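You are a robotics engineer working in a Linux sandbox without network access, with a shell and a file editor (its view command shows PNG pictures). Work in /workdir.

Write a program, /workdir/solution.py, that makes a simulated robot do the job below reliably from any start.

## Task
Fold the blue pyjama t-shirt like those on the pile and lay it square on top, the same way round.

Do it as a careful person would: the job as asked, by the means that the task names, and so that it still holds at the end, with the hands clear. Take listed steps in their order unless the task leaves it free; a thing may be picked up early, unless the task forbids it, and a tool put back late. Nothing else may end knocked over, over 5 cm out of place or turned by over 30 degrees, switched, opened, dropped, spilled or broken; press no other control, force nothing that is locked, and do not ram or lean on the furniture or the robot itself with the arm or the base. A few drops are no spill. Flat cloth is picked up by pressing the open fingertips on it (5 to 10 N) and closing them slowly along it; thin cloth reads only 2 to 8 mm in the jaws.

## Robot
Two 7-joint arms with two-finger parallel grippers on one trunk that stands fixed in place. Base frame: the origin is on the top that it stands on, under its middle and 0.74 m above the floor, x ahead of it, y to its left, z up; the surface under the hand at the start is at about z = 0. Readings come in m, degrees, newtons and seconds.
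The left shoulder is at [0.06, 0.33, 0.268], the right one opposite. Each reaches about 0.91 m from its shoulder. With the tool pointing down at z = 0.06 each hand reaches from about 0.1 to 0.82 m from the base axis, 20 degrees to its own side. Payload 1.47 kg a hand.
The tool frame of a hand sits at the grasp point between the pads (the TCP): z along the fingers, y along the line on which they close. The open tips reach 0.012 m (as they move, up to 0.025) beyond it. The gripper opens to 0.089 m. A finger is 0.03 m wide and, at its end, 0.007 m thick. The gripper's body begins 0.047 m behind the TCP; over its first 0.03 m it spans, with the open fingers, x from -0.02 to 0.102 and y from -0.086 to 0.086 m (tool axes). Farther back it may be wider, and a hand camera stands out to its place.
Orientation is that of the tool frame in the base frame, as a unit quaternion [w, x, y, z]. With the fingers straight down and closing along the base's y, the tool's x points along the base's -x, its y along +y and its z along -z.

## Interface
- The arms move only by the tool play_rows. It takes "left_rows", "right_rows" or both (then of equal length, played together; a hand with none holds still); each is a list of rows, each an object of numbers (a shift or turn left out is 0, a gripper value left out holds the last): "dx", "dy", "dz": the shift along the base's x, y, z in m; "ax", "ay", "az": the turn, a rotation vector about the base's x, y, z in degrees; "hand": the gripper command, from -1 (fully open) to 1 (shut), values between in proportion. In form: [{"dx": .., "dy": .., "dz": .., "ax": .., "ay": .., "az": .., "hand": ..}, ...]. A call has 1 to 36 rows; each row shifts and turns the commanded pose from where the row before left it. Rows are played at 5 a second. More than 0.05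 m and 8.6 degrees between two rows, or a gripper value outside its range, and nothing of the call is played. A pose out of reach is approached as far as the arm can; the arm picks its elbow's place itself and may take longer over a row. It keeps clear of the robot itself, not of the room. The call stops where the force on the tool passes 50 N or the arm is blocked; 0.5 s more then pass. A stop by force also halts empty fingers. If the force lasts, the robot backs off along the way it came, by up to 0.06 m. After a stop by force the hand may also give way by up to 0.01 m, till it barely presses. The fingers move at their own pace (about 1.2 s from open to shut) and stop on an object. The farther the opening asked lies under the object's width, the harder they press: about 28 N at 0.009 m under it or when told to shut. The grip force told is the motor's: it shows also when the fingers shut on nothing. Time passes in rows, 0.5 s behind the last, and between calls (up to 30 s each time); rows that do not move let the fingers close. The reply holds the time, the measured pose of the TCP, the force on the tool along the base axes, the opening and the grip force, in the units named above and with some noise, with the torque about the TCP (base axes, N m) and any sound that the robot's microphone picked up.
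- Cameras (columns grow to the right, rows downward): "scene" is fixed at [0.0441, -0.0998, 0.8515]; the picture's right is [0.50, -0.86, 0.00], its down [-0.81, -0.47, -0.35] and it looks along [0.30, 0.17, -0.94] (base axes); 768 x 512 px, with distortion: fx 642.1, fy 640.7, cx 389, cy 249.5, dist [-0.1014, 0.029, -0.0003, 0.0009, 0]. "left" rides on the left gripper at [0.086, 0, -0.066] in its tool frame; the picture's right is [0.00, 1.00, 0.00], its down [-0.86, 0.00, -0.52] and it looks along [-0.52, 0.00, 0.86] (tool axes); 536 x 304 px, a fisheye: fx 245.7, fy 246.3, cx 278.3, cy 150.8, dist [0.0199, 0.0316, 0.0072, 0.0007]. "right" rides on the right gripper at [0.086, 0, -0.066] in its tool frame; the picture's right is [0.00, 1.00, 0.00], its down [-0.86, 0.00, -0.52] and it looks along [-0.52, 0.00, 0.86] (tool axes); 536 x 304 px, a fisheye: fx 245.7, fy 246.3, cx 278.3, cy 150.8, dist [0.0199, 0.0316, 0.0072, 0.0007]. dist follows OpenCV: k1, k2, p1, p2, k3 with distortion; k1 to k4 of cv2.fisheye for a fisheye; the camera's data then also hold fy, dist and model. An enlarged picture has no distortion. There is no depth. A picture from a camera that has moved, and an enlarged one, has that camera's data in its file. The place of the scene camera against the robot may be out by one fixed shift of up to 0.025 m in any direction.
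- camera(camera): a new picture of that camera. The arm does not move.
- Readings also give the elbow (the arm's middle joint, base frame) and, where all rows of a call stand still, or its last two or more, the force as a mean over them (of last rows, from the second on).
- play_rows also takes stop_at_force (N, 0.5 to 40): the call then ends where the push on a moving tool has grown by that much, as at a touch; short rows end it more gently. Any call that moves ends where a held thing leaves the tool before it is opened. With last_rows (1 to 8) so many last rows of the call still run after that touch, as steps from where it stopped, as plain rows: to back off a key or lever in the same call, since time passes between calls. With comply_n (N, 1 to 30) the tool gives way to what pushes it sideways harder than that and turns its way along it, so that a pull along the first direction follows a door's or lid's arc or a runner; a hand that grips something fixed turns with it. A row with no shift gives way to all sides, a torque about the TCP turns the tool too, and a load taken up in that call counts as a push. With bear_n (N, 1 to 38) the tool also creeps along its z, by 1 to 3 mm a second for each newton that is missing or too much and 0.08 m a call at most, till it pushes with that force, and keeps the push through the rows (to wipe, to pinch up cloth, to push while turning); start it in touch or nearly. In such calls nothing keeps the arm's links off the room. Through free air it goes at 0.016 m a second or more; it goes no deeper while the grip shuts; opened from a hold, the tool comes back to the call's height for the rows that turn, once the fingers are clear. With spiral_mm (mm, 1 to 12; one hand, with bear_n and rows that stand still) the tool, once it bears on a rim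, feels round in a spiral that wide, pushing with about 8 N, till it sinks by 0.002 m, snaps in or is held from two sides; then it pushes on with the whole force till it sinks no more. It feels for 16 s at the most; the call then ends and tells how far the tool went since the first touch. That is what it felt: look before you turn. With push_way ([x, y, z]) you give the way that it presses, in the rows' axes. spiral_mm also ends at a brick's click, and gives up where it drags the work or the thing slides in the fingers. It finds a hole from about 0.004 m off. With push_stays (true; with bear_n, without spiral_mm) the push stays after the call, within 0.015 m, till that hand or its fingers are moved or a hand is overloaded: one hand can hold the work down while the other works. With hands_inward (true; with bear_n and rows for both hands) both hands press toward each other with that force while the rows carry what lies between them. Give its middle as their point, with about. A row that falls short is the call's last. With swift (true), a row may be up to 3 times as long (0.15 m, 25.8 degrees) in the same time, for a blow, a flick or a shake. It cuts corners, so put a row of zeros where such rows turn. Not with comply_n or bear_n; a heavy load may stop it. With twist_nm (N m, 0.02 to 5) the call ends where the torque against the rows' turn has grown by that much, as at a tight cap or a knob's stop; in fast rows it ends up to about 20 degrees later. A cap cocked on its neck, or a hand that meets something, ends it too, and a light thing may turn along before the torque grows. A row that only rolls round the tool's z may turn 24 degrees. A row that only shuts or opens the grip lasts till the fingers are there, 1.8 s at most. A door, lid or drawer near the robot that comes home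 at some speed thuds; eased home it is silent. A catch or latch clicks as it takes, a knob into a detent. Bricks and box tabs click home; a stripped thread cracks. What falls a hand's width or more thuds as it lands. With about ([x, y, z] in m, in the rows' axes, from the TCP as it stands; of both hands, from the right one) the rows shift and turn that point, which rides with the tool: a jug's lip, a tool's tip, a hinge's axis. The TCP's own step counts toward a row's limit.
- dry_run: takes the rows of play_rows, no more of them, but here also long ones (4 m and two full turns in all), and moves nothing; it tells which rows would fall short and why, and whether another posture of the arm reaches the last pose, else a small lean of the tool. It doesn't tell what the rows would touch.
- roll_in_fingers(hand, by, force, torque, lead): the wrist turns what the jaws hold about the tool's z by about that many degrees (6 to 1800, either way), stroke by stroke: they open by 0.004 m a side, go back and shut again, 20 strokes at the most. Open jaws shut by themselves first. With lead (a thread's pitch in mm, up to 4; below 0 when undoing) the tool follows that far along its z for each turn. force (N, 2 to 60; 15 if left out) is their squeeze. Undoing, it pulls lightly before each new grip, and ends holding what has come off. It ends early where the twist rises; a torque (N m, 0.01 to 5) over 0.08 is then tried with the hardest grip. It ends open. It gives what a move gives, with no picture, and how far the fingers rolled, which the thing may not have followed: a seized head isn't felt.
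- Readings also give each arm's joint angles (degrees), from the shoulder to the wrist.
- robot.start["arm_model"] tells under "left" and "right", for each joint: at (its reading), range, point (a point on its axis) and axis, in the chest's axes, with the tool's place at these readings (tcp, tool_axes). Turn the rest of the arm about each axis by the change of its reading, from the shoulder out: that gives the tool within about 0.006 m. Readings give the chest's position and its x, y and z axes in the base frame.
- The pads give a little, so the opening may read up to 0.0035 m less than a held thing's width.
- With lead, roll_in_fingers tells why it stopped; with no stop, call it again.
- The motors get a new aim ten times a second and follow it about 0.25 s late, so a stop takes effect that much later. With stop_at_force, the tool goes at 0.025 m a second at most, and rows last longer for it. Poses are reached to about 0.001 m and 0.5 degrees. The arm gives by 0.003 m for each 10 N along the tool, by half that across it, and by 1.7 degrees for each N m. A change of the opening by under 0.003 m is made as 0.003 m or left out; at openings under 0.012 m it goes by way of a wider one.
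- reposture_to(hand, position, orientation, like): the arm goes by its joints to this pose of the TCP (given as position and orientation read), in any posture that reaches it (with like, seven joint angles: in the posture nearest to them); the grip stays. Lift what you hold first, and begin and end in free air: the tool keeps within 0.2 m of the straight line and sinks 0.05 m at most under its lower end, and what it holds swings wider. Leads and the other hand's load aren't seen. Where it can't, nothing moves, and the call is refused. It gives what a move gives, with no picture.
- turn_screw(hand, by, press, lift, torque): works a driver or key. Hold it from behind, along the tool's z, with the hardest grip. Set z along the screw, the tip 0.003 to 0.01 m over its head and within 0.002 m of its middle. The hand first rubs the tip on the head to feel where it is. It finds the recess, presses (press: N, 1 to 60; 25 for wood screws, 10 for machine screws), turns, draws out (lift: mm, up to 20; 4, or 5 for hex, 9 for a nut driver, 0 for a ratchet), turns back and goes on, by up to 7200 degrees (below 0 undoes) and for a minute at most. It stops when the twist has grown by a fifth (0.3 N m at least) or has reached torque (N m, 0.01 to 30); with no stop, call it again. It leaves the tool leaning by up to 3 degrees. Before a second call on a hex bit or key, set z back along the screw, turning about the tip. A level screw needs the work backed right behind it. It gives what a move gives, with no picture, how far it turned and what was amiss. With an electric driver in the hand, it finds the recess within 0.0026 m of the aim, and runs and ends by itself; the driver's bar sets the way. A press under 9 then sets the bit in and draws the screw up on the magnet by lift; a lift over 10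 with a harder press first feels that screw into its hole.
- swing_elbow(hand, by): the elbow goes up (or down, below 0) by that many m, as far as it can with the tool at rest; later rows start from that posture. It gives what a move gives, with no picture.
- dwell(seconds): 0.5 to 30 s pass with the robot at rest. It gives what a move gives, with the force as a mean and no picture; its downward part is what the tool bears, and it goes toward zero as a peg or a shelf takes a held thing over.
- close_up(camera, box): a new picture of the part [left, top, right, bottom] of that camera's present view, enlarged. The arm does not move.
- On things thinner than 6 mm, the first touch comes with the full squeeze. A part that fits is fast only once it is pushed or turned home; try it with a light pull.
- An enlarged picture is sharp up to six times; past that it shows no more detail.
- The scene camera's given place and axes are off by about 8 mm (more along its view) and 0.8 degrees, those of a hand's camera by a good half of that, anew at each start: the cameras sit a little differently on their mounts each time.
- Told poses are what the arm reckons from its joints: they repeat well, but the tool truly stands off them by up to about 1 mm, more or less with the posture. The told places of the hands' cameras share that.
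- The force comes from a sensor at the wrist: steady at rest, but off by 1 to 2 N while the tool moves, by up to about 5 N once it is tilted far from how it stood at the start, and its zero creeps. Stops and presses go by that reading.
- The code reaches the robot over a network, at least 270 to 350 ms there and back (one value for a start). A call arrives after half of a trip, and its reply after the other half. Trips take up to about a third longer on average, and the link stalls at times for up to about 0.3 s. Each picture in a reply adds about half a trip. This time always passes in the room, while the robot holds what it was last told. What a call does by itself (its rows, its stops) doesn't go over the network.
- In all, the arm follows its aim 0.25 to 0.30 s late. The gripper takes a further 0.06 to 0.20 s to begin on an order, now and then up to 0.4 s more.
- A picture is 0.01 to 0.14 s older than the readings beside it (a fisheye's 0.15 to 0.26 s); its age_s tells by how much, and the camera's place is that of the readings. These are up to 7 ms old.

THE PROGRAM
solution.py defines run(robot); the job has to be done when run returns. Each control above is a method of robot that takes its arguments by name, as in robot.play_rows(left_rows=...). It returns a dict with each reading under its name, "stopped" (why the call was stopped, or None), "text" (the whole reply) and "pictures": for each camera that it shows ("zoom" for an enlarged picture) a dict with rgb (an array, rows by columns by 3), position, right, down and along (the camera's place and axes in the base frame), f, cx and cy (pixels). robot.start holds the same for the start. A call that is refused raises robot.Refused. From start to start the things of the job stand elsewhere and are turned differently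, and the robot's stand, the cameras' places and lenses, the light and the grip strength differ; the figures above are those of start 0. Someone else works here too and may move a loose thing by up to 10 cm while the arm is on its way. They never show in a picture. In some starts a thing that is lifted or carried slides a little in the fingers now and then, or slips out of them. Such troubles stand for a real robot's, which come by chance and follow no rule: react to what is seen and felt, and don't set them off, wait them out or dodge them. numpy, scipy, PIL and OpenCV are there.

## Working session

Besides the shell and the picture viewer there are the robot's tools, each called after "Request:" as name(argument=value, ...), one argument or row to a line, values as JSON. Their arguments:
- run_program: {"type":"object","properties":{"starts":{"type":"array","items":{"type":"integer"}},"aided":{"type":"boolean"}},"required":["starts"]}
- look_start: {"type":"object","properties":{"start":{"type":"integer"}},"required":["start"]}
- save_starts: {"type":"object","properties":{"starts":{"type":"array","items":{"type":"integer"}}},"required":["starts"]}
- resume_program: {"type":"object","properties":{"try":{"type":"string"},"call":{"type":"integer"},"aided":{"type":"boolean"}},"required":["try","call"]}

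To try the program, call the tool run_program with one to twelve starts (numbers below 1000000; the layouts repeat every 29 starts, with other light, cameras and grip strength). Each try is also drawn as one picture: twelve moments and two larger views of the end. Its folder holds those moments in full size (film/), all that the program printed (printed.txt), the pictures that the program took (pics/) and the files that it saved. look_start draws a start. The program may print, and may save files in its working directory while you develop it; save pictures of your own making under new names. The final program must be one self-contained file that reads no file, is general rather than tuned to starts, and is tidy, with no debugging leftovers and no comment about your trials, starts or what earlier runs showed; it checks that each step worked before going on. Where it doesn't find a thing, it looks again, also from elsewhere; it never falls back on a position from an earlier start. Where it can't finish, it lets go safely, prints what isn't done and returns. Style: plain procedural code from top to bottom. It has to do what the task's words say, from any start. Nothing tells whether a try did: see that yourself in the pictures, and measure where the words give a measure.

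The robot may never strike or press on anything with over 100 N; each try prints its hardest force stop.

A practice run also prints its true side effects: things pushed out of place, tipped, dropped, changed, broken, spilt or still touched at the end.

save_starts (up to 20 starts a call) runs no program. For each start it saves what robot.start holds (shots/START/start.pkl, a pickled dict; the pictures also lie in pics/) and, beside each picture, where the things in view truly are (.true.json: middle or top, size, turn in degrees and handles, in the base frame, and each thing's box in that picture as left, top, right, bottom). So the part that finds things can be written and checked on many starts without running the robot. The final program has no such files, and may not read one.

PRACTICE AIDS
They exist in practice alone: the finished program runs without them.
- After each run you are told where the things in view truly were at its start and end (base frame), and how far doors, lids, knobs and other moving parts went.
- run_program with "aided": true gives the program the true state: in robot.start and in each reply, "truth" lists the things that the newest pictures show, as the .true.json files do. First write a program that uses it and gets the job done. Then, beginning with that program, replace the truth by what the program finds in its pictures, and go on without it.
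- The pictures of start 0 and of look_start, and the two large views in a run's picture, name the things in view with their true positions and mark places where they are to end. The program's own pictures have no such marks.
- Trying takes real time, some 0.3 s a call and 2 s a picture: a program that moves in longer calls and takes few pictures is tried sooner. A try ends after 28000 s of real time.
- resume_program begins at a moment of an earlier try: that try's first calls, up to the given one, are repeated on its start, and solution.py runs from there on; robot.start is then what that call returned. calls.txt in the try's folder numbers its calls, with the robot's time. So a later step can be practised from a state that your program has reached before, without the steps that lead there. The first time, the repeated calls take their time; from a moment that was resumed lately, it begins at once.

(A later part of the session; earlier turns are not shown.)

Request:
run_program(
  starts=[0,2,3,4,5,7,20,19,26,14,8,10],
  aided=true,
)

```text
start 0: the program ran to its end; ended at 94 s after 57 calls; force stops 0; side effects: none; picture: runs/017_start0/film.png
truly, at the start (base frame, m): blue pyjama t-shirt middle [0.284, -0.05, 0.002], its own corners (two of the hem, then the upper outer ends) [[0.526, -0.2, 0.002], [0.503, 0.132, 0.002], [0.152, 0.193, 0.003], [0.187, -0.31, 0.003]], the middle of its top edge [0.081, -0.065, 0.002], 100% lying open; folded yellow t-shirt middle [0.368, 0.332, 0.052], turned 65.0 degrees; folded green t-shirt middle [0.369, 0.337, 0.031], turned 66.0 degrees; folded grey t-shirt middle [0.362, 0.332, 0.01], turned 64.0 degrees
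truly, at the end (base frame, m): blue pyjama t-shirt middle [0.296, -0.081, 0.006], its own corners (two of the hem, then the upper outer ends) [[0.536, -0.199, 0.002], [0.515, 0.024, 0.002], [0.171, 0.042, 0.001], [0.191, -0.302, 0.002]], the middle of its top edge [0.098, -0.052, 0.002], 74% lying open; folded yellow t-shirt middle [0.368, 0.332, 0.052], turned 65.0 degrees; folded green t-shirt middle [0.369, 0.337, 0.031], turned 66.0 degrees; folded grey t-shirt middle [0.362, 0.332, 0.01], turned 64.0 degrees
Not done: the shirt's left side is not folded under

start 2: the program ran to its end; ended at 133 s after 74 calls; force stops 0; side effects: none; picture: runs/017_start2/film.png
truly, at the start (base frame, m): blue pyjama t-shirt middle [0.284, -0.05, 0.002], its own corners (two of the hem, then the upper outer ends) [[0.526, -0.2, 0.002], [0.503, 0.132, 0.002], [0.152, 0.193, 0.003], [0.187, -0.31, 0.003]], the middle of its top edge [0.081, -0.065, 0.002], 100% lying open; folded yellow t-shirt middle [0.366, 0.33, 0.052], turned 74.0 degrees; folded green t-shirt middle [0.365, 0.342, 0.031], turned 75.0 degrees; folded grey t-shirt middle [0.358, 0.336, 0.01], turned 73.0 degrees
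truly, at the end (base frame, m): blue pyjama t-shirt middle [0.271, -0.044, 0.01], its own corners (two of the hem, then the upper outer ends) [[0.489, -0.069, 0.002], [0.49, 0.019, 0.002], [0.173, -0.098, 0.001], [0.18, -0.153, 0.001]], the middle of its top edge [0.077, -0.062, 0.002], 45% lying open; folded yellow t-shirt middle [0.366, 0.33, 0.052], turned 74.0 degrees; folded green t-shirt middle [0.365, 0.342, 0.031], turned 75.0 degrees; folded grey t-shirt middle [0.358, 0.336, 0.01], turned 73.0 degrees
Not done: the shirt's right side is not folded under

start 3: the program ran to its end; ended at 131 s after 74 calls; force stops 0; side effects: none; picture: runs/017_start3/film.png
truly, at the start (base frame, m): blue pyjama t-shirt middle [0.284, -0.05, 0.002], its own corners (two of the hem, then the upper outer ends) [[0.526, -0.2, 0.002], [0.503, 0.132, 0.002], [0.152, 0.193, 0.003], [0.187, -0.31, 0.003]], the middle of its top edge [0.081, -0.065, 0.002], 100% lying open; folded yellow t-shirt middle [0.335, 0.382, 0.052], turned 80.0 degrees; folded green t-shirt middle [0.333, 0.396, 0.031], turned 81.0 degrees; folded grey t-shirt middle [0.327, 0.39, 0.01], turned 78.0 degrees
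truly, at the end (base frame, m): blue pyjama t-shirt middle [0.295, -0.037, 0.01], its own corners (two of the hem, then the upper outer ends) [[0.524, -0.081, 0.002], [0.513, 0.013, 0.002], [0.19, -0.095, 0.001], [0.183, -0.137, 0.001]], the middle of its top edge [0.099, -0.069, 0.005], 44% lying open; folded yellow t-shirt middle [0.335, 0.382, 0.052], turned 80.0 degrees; folded green t-shirt middle [0.333, 0.396, 0.031], turned 81.0 degrees; folded grey t-shirt middle [0.327, 0.39, 0.01], turned 78.0 degrees
Not done: the shirt's right side is not folded under

start 4: the program ran to its end; ended at 141 s after 75 calls; force stops 0; side effects: none; picture: runs/017_start4/film.png
truly, at the start (base frame, m): blue pyjama t-shirt middle [0.284, -0.05, 0.002], its own corners (two of the hem, then the upper outer ends) [[0.526, -0.2, 0.002], [0.503, 0.132, 0.002], [0.152, 0.193, 0.003], [0.187, -0.31, 0.003]], the middle of its top edge [0.081, -0.065, 0.002], 100% lying open; folded yellow t-shirt middle [0.329, 0.38, 0.052], turned 105.0 degrees; folded green t-shirt middle [0.322, 0.383, 0.031], turned 106.0 degrees; folded grey t-shirt middle [0.318, 0.374, 0.01], turned 104.0 degrees
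truly, at the end (base frame, m): blue pyjama t-shirt middle [0.336, 0.387, 0.078], its own corners (two of the hem, then the upper outer ends) [[0.248, 0.347, 0.073], [0.244, 0.388, 0.072], [0.287, 0.354, 0.072], [0.278, 0.404, 0.096]], the middle of its top edge [0.233, 0.354, 0.064], 28% lying open; folded yellow t-shirt middle [0.329, 0.38, 0.052], turned 105.0 degrees; folded green t-shirt middle [0.322, 0.383, 0.031], turned 106.0 degrees; folded grey t-shirt middle [0.318, 0.374, 0.01], turned 104.0 degrees

start 5: the program ran to its end; ended at 147 s after 76 calls; force stops 0; side effects: none; picture: runs/017_start5/film.png
truly, at the start (base frame, m): blue pyjama t-shirt middle [0.284, -0.05, 0.002], its own corners (two of the hem, then the upper outer ends) [[0.526, -0.2, 0.002], [0.503, 0.132, 0.002], [0.152, 0.193, 0.003], [0.187, -0.31, 0.003]], the middle of its top edge [0.081, -0.065, 0.002], 100% lying open; folded yellow t-shirt middle [0.304, 0.38, 0.052], turned 100.0 degrees; folded green t-shirt middle [0.298, 0.381, 0.031], turned 101.0 degrees; folded grey t-shirt middle [0.293, 0.374, 0.01], turned 98.0 degrees
truly, at the end (base frame, m): blue pyjama t-shirt middle [0.311, 0.383, 0.08], its own corners (two of the hem, then the upper outer ends) [[0.238, 0.35, 0.072], [0.233, 0.379, 0.076], [0.267, 0.397, 0.074], [0.264, 0.41, 0.091]], the middle of its top edge [0.198, 0.363, 0.064], 27% lying open; folded yellow t-shirt middle [0.304, 0.38, 0.052], turned 100.0 degrees; folded green t-shirt middle [0.298, 0.381, 0.031], turned 101.0 degrees; folded grey t-shirt middle [0.293, 0.374, 0.01], turned 98.0 degrees

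start 7: the program ran to its end; ended at 131 s after 71 calls; force stops 0; side effects: none; picture: runs/017_start7/film.png
truly, at the start (base frame, m): blue pyjama t-shirt middle [0.284, -0.05, 0.002], its own corners (two of the hem, then the upper outer ends) [[0.526, -0.2, 0.002], [0.503, 0.132, 0.002], [0.152, 0.193, 0.003], [0.187, -0.31, 0.003]], the middle of its top edge [0.081, -0.065, 0.002], 100% lying open; folded yellow t-shirt middle [0.363, 0.379, 0.052], turned 64.0 degrees; folded green t-shirt middle [0.365, 0.383, 0.031], turned 65.0 degrees; folded grey t-shirt middle [0.358, 0.379, 0.01], turned 62.0 degrees
truly, at the end (base frame, m): blue pyjama t-shirt middle [0.377, 0.379, 0.078], its own corners (two of the hem, then the upper outer ends) [[0.292, 0.387, 0.064], [0.3, 0.427, 0.074], [0.332, 0.379, 0.076], [0.351, 0.431, 0.084]], the middle of its top edge [0.277, 0.427, 0.064], 29% lying open; folded yellow t-shirt middle [0.363, 0.379, 0.052], turned 64.0 degrees; folded green t-shirt middle [0.365, 0.383, 0.031], turned 65.0 degrees; folded grey t-shirt middle [0.358, 0.379, 0.01], turned 62.0 degrees

start 20: the program ran to its end; ended at 130 s after 71 calls; force stops 0; side effects: none; picture: runs/017_start20/film.png
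truly, at the start (base frame, m): blue pyjama t-shirt middle [0.284, -0.05, 0.002], its own corners (two of the hem, then the upper outer ends) [[0.526, -0.2, 0.002], [0.503, 0.132, 0.002], [0.152, 0.193, 0.003], [0.187, -0.31, 0.003]], the middle of its top edge [0.081, -0.065, 0.002], 100% lying open; folded yellow t-shirt middle [0.383, 0.34, 0.052], turned 102.0 degrees; folded green t-shirt middle [0.376, 0.341, 0.031], turned 103.0 degrees; folded grey t-shirt middle [0.372, 0.334, 0.01], turned 100.0 degrees
truly, at the end (base frame, m): blue pyjama t-shirt middle [0.391, 0.338, 0.078], its own corners (two of the hem, then the upper outer ends) [[0.305, 0.296, 0.079], [0.309, 0.327, 0.082], [0.359, 0.313, 0.07], [0.343, 0.363, 0.081]], the middle of its top edge [0.279, 0.315, 0.064], 28% lying open; folded yellow t-shirt middle [0.383, 0.34, 0.052], turned 102.0 degrees; folded green t-shirt middle [0.376, 0.341, 0.031], turned 103.0 degrees; folded grey t-shirt middle [0.372, 0.334, 0.01], turned 100.0 degrees

start 19: the program ran to its end; ended at 168 s after 90 calls; force stops 0; side effects: none; picture: runs/017_start19/film.png
truly, at the start (base frame, m): blue pyjama t-shirt middle [0.284, -0.05, 0.002], its own corners (two of the hem, then the upper outer ends) [[0.526, -0.2, 0.002], [0.503, 0.132, 0.002], [0.152, 0.193, 0.003], [0.187, -0.31, 0.003]], the middle of its top edge [0.081, -0.065, 0.002], 100% lying open; folded yellow t-shirt middle [0.33, 0.331, 0.052], turned 83.0 degrees; folded green t-shirt middle [0.327, 0.343, 0.031], turned 84.0 degrees; folded grey t-shirt middle [0.322, 0.339, 0.01], turned 81.0 degrees
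truly, at the end (base frame, m): blue pyjama t-shirt middle [0.346, 0.33, 0.077], its own corners (two of the hem, then the upper outer ends) [[0.243, 0.313, 0.074], [0.254, 0.348, 0.079], [0.325, 0.316, 0.069], [0.306, 0.375, 0.081]], the middle of its top edge [0.238, 0.346, 0.074], 28% lying open; folded yellow t-shirt middle [0.33, 0.331, 0.052], turned 83.0 degrees; folded green t-shirt middle [0.327, 0.343, 0.031], turned 84.0 degrees; folded grey t-shirt middle [0.322, 0.339, 0.01], turned 81.0 degrees

start 26: the program ran to its end; ended at 125 s after 61 calls; force stops 0; side effects: none; picture: runs/017_start26/film.png
truly, at the start (base frame, m): blue pyjama t-shirt middle [0.284, -0.05, 0.002], its own corners (two of the hem, then the upper outer ends) [[0.526, -0.2, 0.002], [0.503, 0.132, 0.002], [0.152, 0.193, 0.003], [0.187, -0.31, 0.003]], the middle of its top edge [0.081, -0.065, 0.002], 100% lying open; folded yellow t-shirt middle [0.345, 0.353, 0.052], turned 92.0 degrees; folded green t-shirt middle [0.339, 0.357, 0.031], turned 93.0 degrees; folded grey t-shirt middle [0.335, 0.353, 0.01], turned 91.0 degrees
truly, at the end (base frame, m): blue pyjama t-shirt middle [0.211, 0.366, 0.062], its own corners (two of the hem, then the upper outer ends) [[0.269, 0.294, 0.064], [0.231, 0.381, 0.052], [0.197, 0.36, 0.045], [0.292, 0.238, 0.028]], the middle of its top edge [0.144, 0.386, 0.003], 17% lying open; folded yellow t-shirt middle [0.35, 0.351, 0.052], turned 91.0 degrees; folded green t-shirt middle [0.34, 0.357, 0.031], turned 93.0 degrees; folded grey t-shirt middle [0.336, 0.353, 0.01], turned 90.0 degrees
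Not done: the shirt has slipped from a hand

start 14: the program ran to its end; ended at 127 s after 67 calls; force stops 0; side effects: none; picture: runs/017_start14/film.png
truly, at the start (base frame, m): blue pyjama t-shirt middle [0.284, -0.05, 0.002], its own corners (two of the hem, then the upper outer ends) [[0.526, -0.2, 0.002], [0.503, 0.132, 0.002], [0.152, 0.193, 0.003], [0.187, -0.31, 0.003]], the middle of its top edge [0.081, -0.065, 0.002], 100% lying open; folded yellow t-shirt middle [0.286, 0.419, 0.052], turned 61.0 degrees
truly, at the end (base frame, m): blue pyjama t-shirt middle [0.293, 0.413, 0.077], its own corners (two of the hem, then the upper outer ends) [[0.185, 0.423, 0.074], [0.243, 0.459, 0.083], [0.253, 0.434, 0.075], [0.266, 0.459, 0.087]], the middle of its top edge [0.19, 0.465, 0.064], 29% lying open; folded yellow t-shirt middle [0.286, 0.419, 0.052], turned 61.0 degrees; folded green t-shirt middle [0.289, 0.423, 0.031], turned 62.0 degrees; folded grey t-shirt middle [0.281, 0.421, 0.01], turned 59.0 degrees

start 8: the program ran to its end; ended at 131 s after 69 calls; force stops 0; side effects: none; picture: runs/017_start8/film.png
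truly, at the start (base frame, m): blue pyjama t-shirt middle [0.284, -0.05, 0.002], its own corners (two of the hem, then the upper outer ends) [[0.526, -0.2, 0.002], [0.503, 0.132, 0.002], [0.152, 0.193, 0.003], [0.187, -0.31, 0.003]], the middle of its top edge [0.081, -0.065, 0.002], 100% lying open; folded yellow t-shirt middle [0.324, 0.404, 0.052], turned 120.0 degrees; folded green t-shirt middle [0.319, 0.412, 0.031], turned 122.0 degrees; folded grey t-shirt middle [0.317, 0.404, 0.01], turned 119.0 degrees
truly, at the end (base frame, m): blue pyjama t-shirt middle [0.336, 0.415, 0.079], its own corners (two of the hem, then the upper outer ends) [[0.267, 0.344, 0.074], [0.246, 0.388, 0.069], [0.307, 0.423, 0.072], [0.279, 0.43, 0.093]], the middle of its top edge [0.239, 0.362, 0.064], 27% lying open; folded yellow t-shirt middle [0.324, 0.404, 0.052], turned 120.0 degrees; folded green t-shirt middle [0.319, 0.412, 0.031], turned 122.0 degrees; folded grey t-shirt middle [0.317, 0.404, 0.01], turned 119.0 degrees

start 10: the program ran to its end; ended at 129 s after 66 calls; force stops 0; side effects: none; picture: runs/017_start10/film.png
truly, at the start (base frame, m): blue pyjama t-shirt middle [0.284, -0.05, 0.002], its own corners (two of the hem, then the upper outer ends) [[0.526, -0.2, 0.002], [0.503, 0.132, 0.002], [0.152, 0.193, 0.003], [0.187, -0.31, 0.003]], the middle of its top edge [0.081, -0.065, 0.002], 100% lying open; folded yellow t-shirt middle [0.342, 0.418, 0.052], turned 66.0 degrees; folded green t-shirt middle [0.343, 0.424, 0.031], turned 67.0 degrees; folded grey t-shirt middle [0.336, 0.419, 0.01], turned 65.0 degrees
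truly, at the end (base frame, m): blue pyjama t-shirt middle [0.354, 0.417, 0.079], its own corners (two of the hem, then the upper outer ends) [[0.261, 0.435, 0.081], [0.285, 0.466, 0.069], [0.302, 0.424, 0.074], [0.329, 0.471, 0.09]], the middle of its top edge [0.252, 0.46, 0.064], 28% lying open; folded yellow t-shirt middle [0.342, 0.418, 0.052], turned 66.0 degrees; folded green t-shirt middle [0.343, 0.424, 0.031], turned 67.0 degrees; folded grey t-shirt middle [0.336, 0.419, 0.01], turned 65.0 degrees
```

```bash
cd /workdir && cat dev/b.sh && dev/b.sh && wc solution.py
```

```text
#!/bin/bash
cd /workdir; cat dev/p0_head.py dev/p1_vis.py dev/p2_mot.py "$@" > solution.py; python3 -m py_compile solution.py
  763  4571 35910 solution.py
```

```bash
cd /workdir && cat dev/p0_head.py dev/p1_vis.py
```

```text
"""Folds the blue t-shirt like those on the pile and lays it square on top of them.

The hand cameras measure the shirt and the pile. Each side is folded under by pinching its fold line with
both hands and draping it. The strip that is left is pinched across its middle, so that it hangs folded in
half, and is laid on the pile from the collar end on. Lengths are in metres and angles in degrees. A frame
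is (x, y, heading); its heading runs from the collar to the other end.
"""
import math

import cv2
import numpy as np
from scipy import ndimage
from scipy.optimize import least_squares
from scipy.spatial.transform import Rotation as Rot

HANDS = ("left", "right")
HAND_ON = {1: "left", -1: "right"}
UP = np.array([0.0, 0.0, 1.0])
SHOULDER = (0.06, 0.33)             # x and y of the left one
CAMERA = (0.086, 0.0, -0.066)       # a hand's camera in its tool frame
OPEN = 0.089                        # full opening of the jaws
TIP = 0.026                         # from the TCP to the tips of the shut fingers
CELL = 0.002                        # of the maps seen from above
CLOTH_Z = 0.002                     # top of the flat shirt
LAYER = 0.021                       # thickness of a folded shirt
RIM = 0.0055                        # its rounded edge, outside the lit face
SIDE_PINCH, CROSS_PINCH = 0.04, 0.055   # cloth gathered for a side fold and for the fold across
TOE_IN = 23                         # of the carrying fingers; it keeps the hanging side folds shut
SLANT = 45                          # of the far hand, which reaches across to the pile
# That hand's lean at the start and the end of laying: more keeps it off the other arm, less reaches farther.
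FAR_LEANS = ((50, 20), (65, 40), (35, 0), (25, -10), (10, -20), (0, -34), (80, 50))
PRESS = dict(bear_n=7, push_way=[0, 0, -1])
EDGE_LIMIT, JUT_LIMIT = 0.025, 0.015    # of a neat fold
MISFIT_LIMIT = 0.02                 # between a seen outline and the expected one
TRIES = 4


# ---------------------------------------------------------------- geometry

def axes(heading):
    """Unit vectors along a heading and to its left."""
    c, s = math.cos(math.radians(heading)), math.sin(math.radians(heading))
    return np.array([c, s, 0.0]), np.array([-s, c, 0.0])


def wrapped(angle):
    return (angle + 180) % 360 - 180


def place(frame, along, left=0.0, z=0.0):
    """Base-frame points from coordinates in a frame."""
    ahead, aside = axes(frame[2])
    along, left, z = (np.asarray(c, float)[..., None] for c in (along, left, z))
    return np.array([frame[0], frame[1], 0.0]) + along * ahead + left * aside + z * UP


def moved(frame, along, left, turn=0.0):
    x, y, _ = place(frame, along, left)
    return x, y, wrapped(frame[2] + turn)


def about(axis, angle):
    return Rot.from_rotvec(math.radians(angle) * np.asarray(axis, float))


def tool(heading, tilt=0.0):
    """Fingers down with the camera's side toward a heading, then tilted so that they point toward it."""
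    return about(UP, heading) * about((0, 1, 0), -tilt) * about((1, 0, 0), 180)


# ---------------------------------------------------------------- pictures

def project(pic, points):
    """Pixel columns and rows of base-frame points in a hand camera's picture."""
    way = np.asarray(points, float) - pic["position"]
    x, y, z = way @ pic["right"], way @ pic["down"], way @ pic["along"]
    radius = np.maximum(np.hypot(x, y), 1e-9)
    angle = np.arctan2(radius, z)
    scale = angle * np.polyval([*pic["dist"][::-1], 1], angle**2) / radius
    return pic["f"] * x * scale + pic["cx"], pic["fy"] * y * scale + pic["cy"]


def rays(pic, pixels):
    """Lines of sight of pixels, as their (right, down, along) parts."""
    lens = np.array([[pic["f"], 0, pic["cx"]], [0, pic["fy"], pic["cy"]], [0, 0, 1.0]])
    xy = cv2.fisheye.undistortPoints(np.asarray(pixels, float).reshape(-1, 1, 2), lens, pic["dist"])
    return np.c_[xy.reshape(-1, 2), np.ones(len(xy))]


def on_plane(pic, sight, z):
    way = sight @ np.array([pic["right"], pic["down"], pic["along"]])
    return pic["position"] + way * ((z - pic["position"][2]) / np.minimum(way[:, 2], -1e-3))[:, None]


def remounted(pic, error):
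    """The picture with its camera shifted and turned by a mounting error (camera axes; m and rad)."""
    told = np.array([pic["right"], pic["down"], pic["along"]])
    true = Rot.from_rotvec(error[3:]).as_matrix().T @ told
    return dict(pic, position=pic["position"] + error[:3] @ told, right=true[0], down=true[1], along=true[2])


def blobs(mask, seeds, least):
    """The parts of a mask that hold enough seed pixels."""
    count, label = cv2.connectedComponents(mask.astype(np.uint8))
    good = np.bincount(label[seeds & mask], minlength=count) >= least
    good[0] = False
    return good[label]


def grown(mask, pixels):
    return cv2.dilate(mask.astype(np.uint8), np.ones((2 * pixels + 1,) * 2, np.uint8)) > 0


def labelled(pic, hand):
    """The picture with its pixels sorted: blue shirt, yellow top of the pile, and dark things that may hide them."""
    rgb = cv2.GaussianBlur(pic["rgb"].astype(np.float32), (0, 0), 0.8)
    high, low = rgb.max(2), rgb.min(2)
    pale = (low > 0.72 * high) & (low > 0.7 * np.percentile(low, 98))
    white = np.median(rgb[pale], 0) if pale.sum() > 200 else np.full(3, np.percentile(high, 98))
    r, g, b = np.moveaxis(rgb / white, 2, 0)
    bright = np.maximum(np.maximum(r, g), b)
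    blueness = (b - r) / (b + r + 0.08)
    warmth = (np.minimum(r, g) - b) / (np.minimum(r, g) + b + 0.08)
    blue = blobs(((blueness > 0.12) & (bright > 0.42)) | ((blueness > 0.19) & (bright > 0.2)), blueness > 0.19, 150)
    blue = ndimage.binary_fill_holes(blue)
    yellow = ndimage.binary_fill_holes(blobs((warmth > 0.1) & (bright > 0.35), warmth > 0.14, 150))
    hidden = grown(ndimage.binary_opening(bright < 0.3, np.ones((3, 3))), 4)
    hidden[:2] = hidden[-2:] = hidden[:, :2] = hidden[:, -2:] = True
    rest = ~blue & ~hidden
    scraps = rest & ~blobs(rest, rest, 5000)  # bits of the print, cut off by a finger or the picture's edge
    camera = {key: np.asarray(pic[key], float) for key in ("position", "right", "down", "along", "dist")}
    return dict(pic, **camera, hand=hand, bright=bright, shirt=blue, pile=yellow & ~blue & ~scraps,
                hides={"shirt": hidden | scraps, "pile": hidden | scraps | grown(blue, 4)})


def edge_distance(mask):
    """Signed distance to a mask's edge, below zero inside."""
    return np.where(mask, 0.5 - ndimage.distance_transform_edt(mask), ndimage.distance_transform_edt(~mask) - 0.5)


def sample(image, u, v, outside=None):
    mode = "nearest" if outside is None else "constant"
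    return ndimage.map_coordinates(np.asarray(image, np.float32), [v, u], order=1, mode=mode, cval=outside or 0)


def outline_views(pics, what):
    """For each picture that shows enough of a thing's outline: lines of sight to it, and distance maps."""
    views = []
    for pic in pics:
        hidden = pic["hides"][what]
        v, u = np.nonzero(pic[what] & ~ndimage.binary_erosion(pic[what]) & ~hidden)
        if len(u) < 80:
            continue
        distance = ndimage.gaussian_filter(edge_distance(pic[what]), 0.8).astype(np.float32)
        slope_v, slope_u = np.gradient(distance)
        u, v = u[::max(1, len(u) // 120)], v[::max(1, len(u) // 120)]
        pixels = np.c_[u - distance[v, u] * slope_u[v, u], v - distance[v, u] * slope_v[v, u]]
        views.append(dict(pic=pic, sight=rays(pic, pixels), distance=distance,
                          free=ndimage.distance_transform_edt(~hidden).astype(np.float32)))
    return views


def disagreement(views, cameras, z):
    """How far each view's outline, laid on the plane z, is from the others' (pixels), and where that can be told."""
    points = [on_plane(camera, view["sight"], z) for view, camera in zip(views, cameras)]
    gaps, usable = [], []
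    for i, (view, camera) in enumerate(zip(views, cameras)):
        u, v = project(camera, np.vstack(points[:i] + points[i + 1:]))
        gaps.append(sample(view["distance"], u, v))
        usable.append(sample(view["free"], u, v, 0) > np.abs(gaps[-1]) + 2)
    return np.concatenate(gaps), np.concatenate(usable)


def calibrate(pics):
    """The mounting errors of the hand cameras that make all views of the flat shirt agree; None if they can't."""
    views = outline_views(pics, "shirt")
    if len(views) < 4:
        return None
    spread = np.tile([0.005, 0.005, 0.006, 0.009, 0.009, 0.009], 2)

    def errors(x):
        return dict(zip(HANDS, (x * spread).reshape(2, 6)))

    def gaps(x):
        return disagreement(views, [remounted(v["pic"], errors(x)[v["pic"]["hand"]]) for v in views], CLOTH_Z)

    x = np.zeros(12)
    for scale in (0.4, 0.14):
        usable = gaps(x)[1]
        x = least_squares(lambda x: np.r_[gaps(x)[0][usable] * 0.2, x], x, loss="soft_l1", f_scale=scale, max_nfev=8).x
    gap, usable = gaps(x)
    if usable.sum() < 300 or np.percentile(np.abs(gap[usable]), 80) > 1.2 or np.abs(x).max() > 4.5:
        return None
    return errors(x)


# ---------------------------------------------------------------- maps seen from above

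def ticks(reach):
    count = int(round(reach / CELL))
    return np.arange(-count, count + 1) * CELL


def reach_of(mask):
    return mask.shape[0] // 2 * CELL


def grid(reach):
    """Coordinates (along, left) of a map's cells: its rows run along the frame, its columns to the left."""
    return np.meshgrid(ticks(reach), ticks(reach), indexing="ij")


def blended(pics, what, frame, z, reach, value):
    """A value of the pictures laid on the plane z round a frame, near and steep views counting most."""
    points = place(frame, *grid(reach), z)
    total, weights = np.zeros(points.shape[:2]), np.full(points.shape[:2], 1e-6)
    for pic in pics:
        u, v = (c.astype(np.float32) for c in project(pic, points))
        seen = cv2.remap((~pic["hides"][what] | pic[what]).astype(np.float32), u, v, cv2.INTER_NEAREST)
        height, distance = pic["position"][2] - z, np.linalg.norm(points - pic["position"], axis=-1)
        weight = seen * (height > 0.45 * distance) * height**2 / distance**6
        total += weight * cv2.remap(value(pic).astype(np.float32), u, v, cv2.INTER_LINEAR)
        weights += weight
    return (total / weights).astype(np.float32)


def top_view(pics, what, frame, z, reach):
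    """Map round a frame: 1 on the thing, -1 beside it, 0 where unseen."""
    return blended(pics, what, frame, z, reach, lambda pic: 2.0 * pic[what] - 1)


def silhouette(pics, frame, z):
    """Map of a thick folded shirt that rests at the height z: what no view from above shows to be beside it."""
    views = np.array([top_view([pic], "shirt", frame, z, 0.26) for pic in pics])
    return np.where((views == 0).all(0), 0, np.where(views == 0, 1, views).min(0))


def main_blob(view):
    """The largest piece of a map, without specks and holes."""
    label, count = ndimage.label(ndimage.binary_opening(view > 0, iterations=2))
    if count == 0:
        return label > 0
    core = label == 1 + np.argmax(np.bincount(label.ravel())[1:])
    return ndimage.binary_fill_holes((view > 0) & ndimage.binary_dilation(core, iterations=4))


def area(mask):
    return mask.sum() * CELL**2


def cells(mask):
    """Coordinates (along, left) of a mask's cells."""
    return (np.argwhere(mask) - mask.shape[0] // 2) * CELL


def borders(mask):
    """Per row of a mask: its place, and the mask's upper and lower limit along that row."""
    rows = np.nonzero(mask.any(1))[0]
    at = ticks(reach_of(mask))
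    return at[rows], at[-1 - mask[rows, ::-1].argmax(1)] + CELL / 2, at[mask[rows].argmax(1)] - CELL / 2


def fully_seen(view, mask):
    rim = grown(mask, 3) & ~mask
    return mask.any() and np.mean(view[rim] == 0) < 0.08 and not (mask[[0, -1]].any() or mask[:, [0, -1]].any())


def mirror_heading(mask):
    """The heading, within the frame, of the line about which a shape is most nearly symmetric."""
    points = cells(mask)[::7]
    middle, image = points.mean(0), mask.astype(np.float32)

    def overlap(angle):
        side = axes(angle)[1][:2]
        mirrored = points - 2 * np.outer((points - middle) @ side, side)
        return sample(image, *(mirrored / CELL + mask.shape[0] // 2).T[::-1], 0).mean()

    best = max(np.arange(-90, 90, 2.0), key=overlap)
    return max(best + np.arange(-2, 2.1, 0.2), key=overlap)


def misfit(pics, thing):
    """How far a thing, as far as it is seen, sticks out of its expected outline or falls short of it."""
    mask = thing["mask"]
    view = top_view(pics, thing["what"], thing["frame"], thing["z"], reach_of(mask))
    distance = edge_distance(mask) * CELL
    on, off = (ndimage.binary_opening(sign * view > 0.5, iterations=2) for sign in (1, -1))
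    return max(distance[on].max(initial=0), -distance[off].min(initial=0))


def locate(pics, thing):
    """The frame, near the last one, in which a thing's expected outline fits the pictures best."""
    view = top_view(pics, thing["what"], thing["frame"], thing["z"], reach_of(thing["mask"]) + 0.13)
    view = cv2.GaussianBlur(view, (0, 0), 1.0)
    shape, points = thing["mask"].astype(np.float32), cells(thing["mask"])[::3]
    middle = shape.shape[0] // 2

    def score(guess):
        at = place(guess, *points.T)[:, :2] / CELL + view.shape[0] // 2
        return sample(view, at[:, 1], at[:, 0], 0).mean() - 0.01 * math.hypot(*guess[:2]) - 1e-4 * abs(guess[2])

    guesses = [np.zeros(3)]
    for turn in range(-32, 33, 4):
        turned = cv2.warpAffine(shape, cv2.getRotationMatrix2D((middle, middle), turn, 1), shape.shape)
        scores = cv2.matchTemplate(view, turned, cv2.TM_CCORR)
        best = np.array(np.unravel_index(scores.argmax(), scores.shape))
        guesses.append(np.r_[(best - scores.shape[0] // 2) * CELL, turn])
    guess = max(guesses, key=score)
    for size in (2, 1, 0.5, 0.25):
        steps = size * np.array([(a * CELL, b * CELL, c) for a in (0, -1, 1) for b in (0, -1, 1) for c in (0, -1, 1)])
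        for _ in range(2):
            guess = max(guess + steps, key=score)
    return moved(thing["frame"], *guess)


def has_moved(pics, thing):
    x, y, heading = locate(pics, thing)
    return math.dist((x, y), thing["frame"][:2]) > 0.012 or abs(wrapped(heading - thing["frame"][2])) > 3


def find(pics, what, z):
    """Roughly where a thing lies in front of the robot, as a frame; None if too little of it is seen."""
    ahead = (0.3, 0.0, 0.0)
    mask = main_blob(top_view(pics, what, ahead, z, 0.7))
    return moved(ahead, *cells(mask).mean(0)) if area(mask) > 0.006 else None


def measure_shirt(pics):
    """The flat shirt: its frame, outline, span and the places of its hem and collar; None unless all of it is seen."""
    frame = find(pics, "shirt", CLOTH_Z)
    if frame is None:
        return None
    view = top_view(pics, "shirt", frame, CLOTH_Z, 0.4)
    mask = main_blob(view)
    if area(mask) < 0.04 or not fully_seen(view, mask):
        return None
    frame = moved(frame, *cells(mask).mean(0), mirror_heading(mask))
    along, left, right = borders(main_blob(top_view(pics, "shirt", frame, CLOTH_Z, 0.34)))
    if along[np.argmax(left - right)] > 0:  # the sleeves are at the collar's end
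        frame = moved(frame, 0, 0, 180)
    mask = main_blob(top_view(pics, "shirt", frame, CLOTH_Z, 0.34))
    across, hem, top = borders(mask.T)
    return dict(what="shirt", frame=frame, z=CLOTH_Z, mask=mask, hem=np.median(hem[np.abs(across) < 0.1]),
                collar=top.min(), top_edge=(across, top), span=np.ptp(across))


def collar_score(pics, frame, z):
    """How much the near end of a folded shirt looks like a collar: a notch in the outline and dark seams."""
    mask = main_blob(top_view(pics, "pile", frame, z, 0.18))
    across, _, near = borders(mask.T)
    half = across.max()
    notch = np.median(near[np.abs(across) < 0.25 * half]) - near[np.abs(across) < 0.85 * half].min()
    shade = blended(pics, "pile", frame, z, 0.18, lambda pic: pic["bright"] - cv2.GaussianBlur(pic["bright"], (0, 0), 4))
    along, left = grid(0.18)
    zone = ndimage.binary_erosion(mask, iterations=6) & (along < near.min() + 0.08) & (np.abs(left) < 0.5 * half)
    return notch + (-0.25 * np.percentile(shade[zone], 3) if zone.any() else 0)


def measure_box(mask):
    """The ends, width, middle line and turn of a folded shirt's outline."""
    along, left, right = borders(mask)
    _, far, near = borders(mask.T)
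    sides = (along > along[0] + 0.03) & (along < along[-1] - 0.015)
    slope, middle = np.polyfit(along[sides], (left + right)[sides] / 2, 1)
    return dict(near=near.min(), far=np.median(far), width=np.median((left - right)[sides]), middle=middle,
                turn=math.degrees(math.atan(slope)))


def measure_pile(pics):
    """The pile's top shirt: its frame, outline, sizes and height; None unless all of it is seen."""
    views = outline_views(pics, "pile")
    if len(views) < 2:
        return None

    def spread(z):
        gap, usable = disagreement(views, [view["pic"] for view in views], z)
        return np.minimum(np.abs(gap[usable]), 6).mean() if usable.sum() > 60 else 9

    z = min(np.arange(0.01, 0.16, 0.002), key=spread)
    frame = find(pics, "pile", z)
    if frame is None or spread(z) > 2.5:
        return None
    view = top_view(pics, "pile", frame, z, 0.22)
    mask = main_blob(view)
    if area(mask) < 0.015 or not fully_seen(view, mask):
        return None
    turn = cv2.minAreaRect(cells(mask).astype(np.float32))[2]
    frame = max((moved(frame, *cells(mask).mean(0), turn + quarter) for quarter in range(0, 360, 90)),
                key=lambda option: collar_score(pics, option, z))
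    for _ in range(2):
        box = measure_box(main_blob(top_view(pics, "pile", frame, z, 0.18)))
        frame = moved(frame, (box["far"] + box["near"]) / 2, box["middle"], box["turn"])
    return dict(what="pile", frame=frame, z=z, mask=main_blob(top_view(pics, "pile", frame, z, 0.18)),
                length=box["far"] - box["near"] + 2 * RIM, width=box["width"] + 2 * RIM, top=z + LAYER / 2)
```

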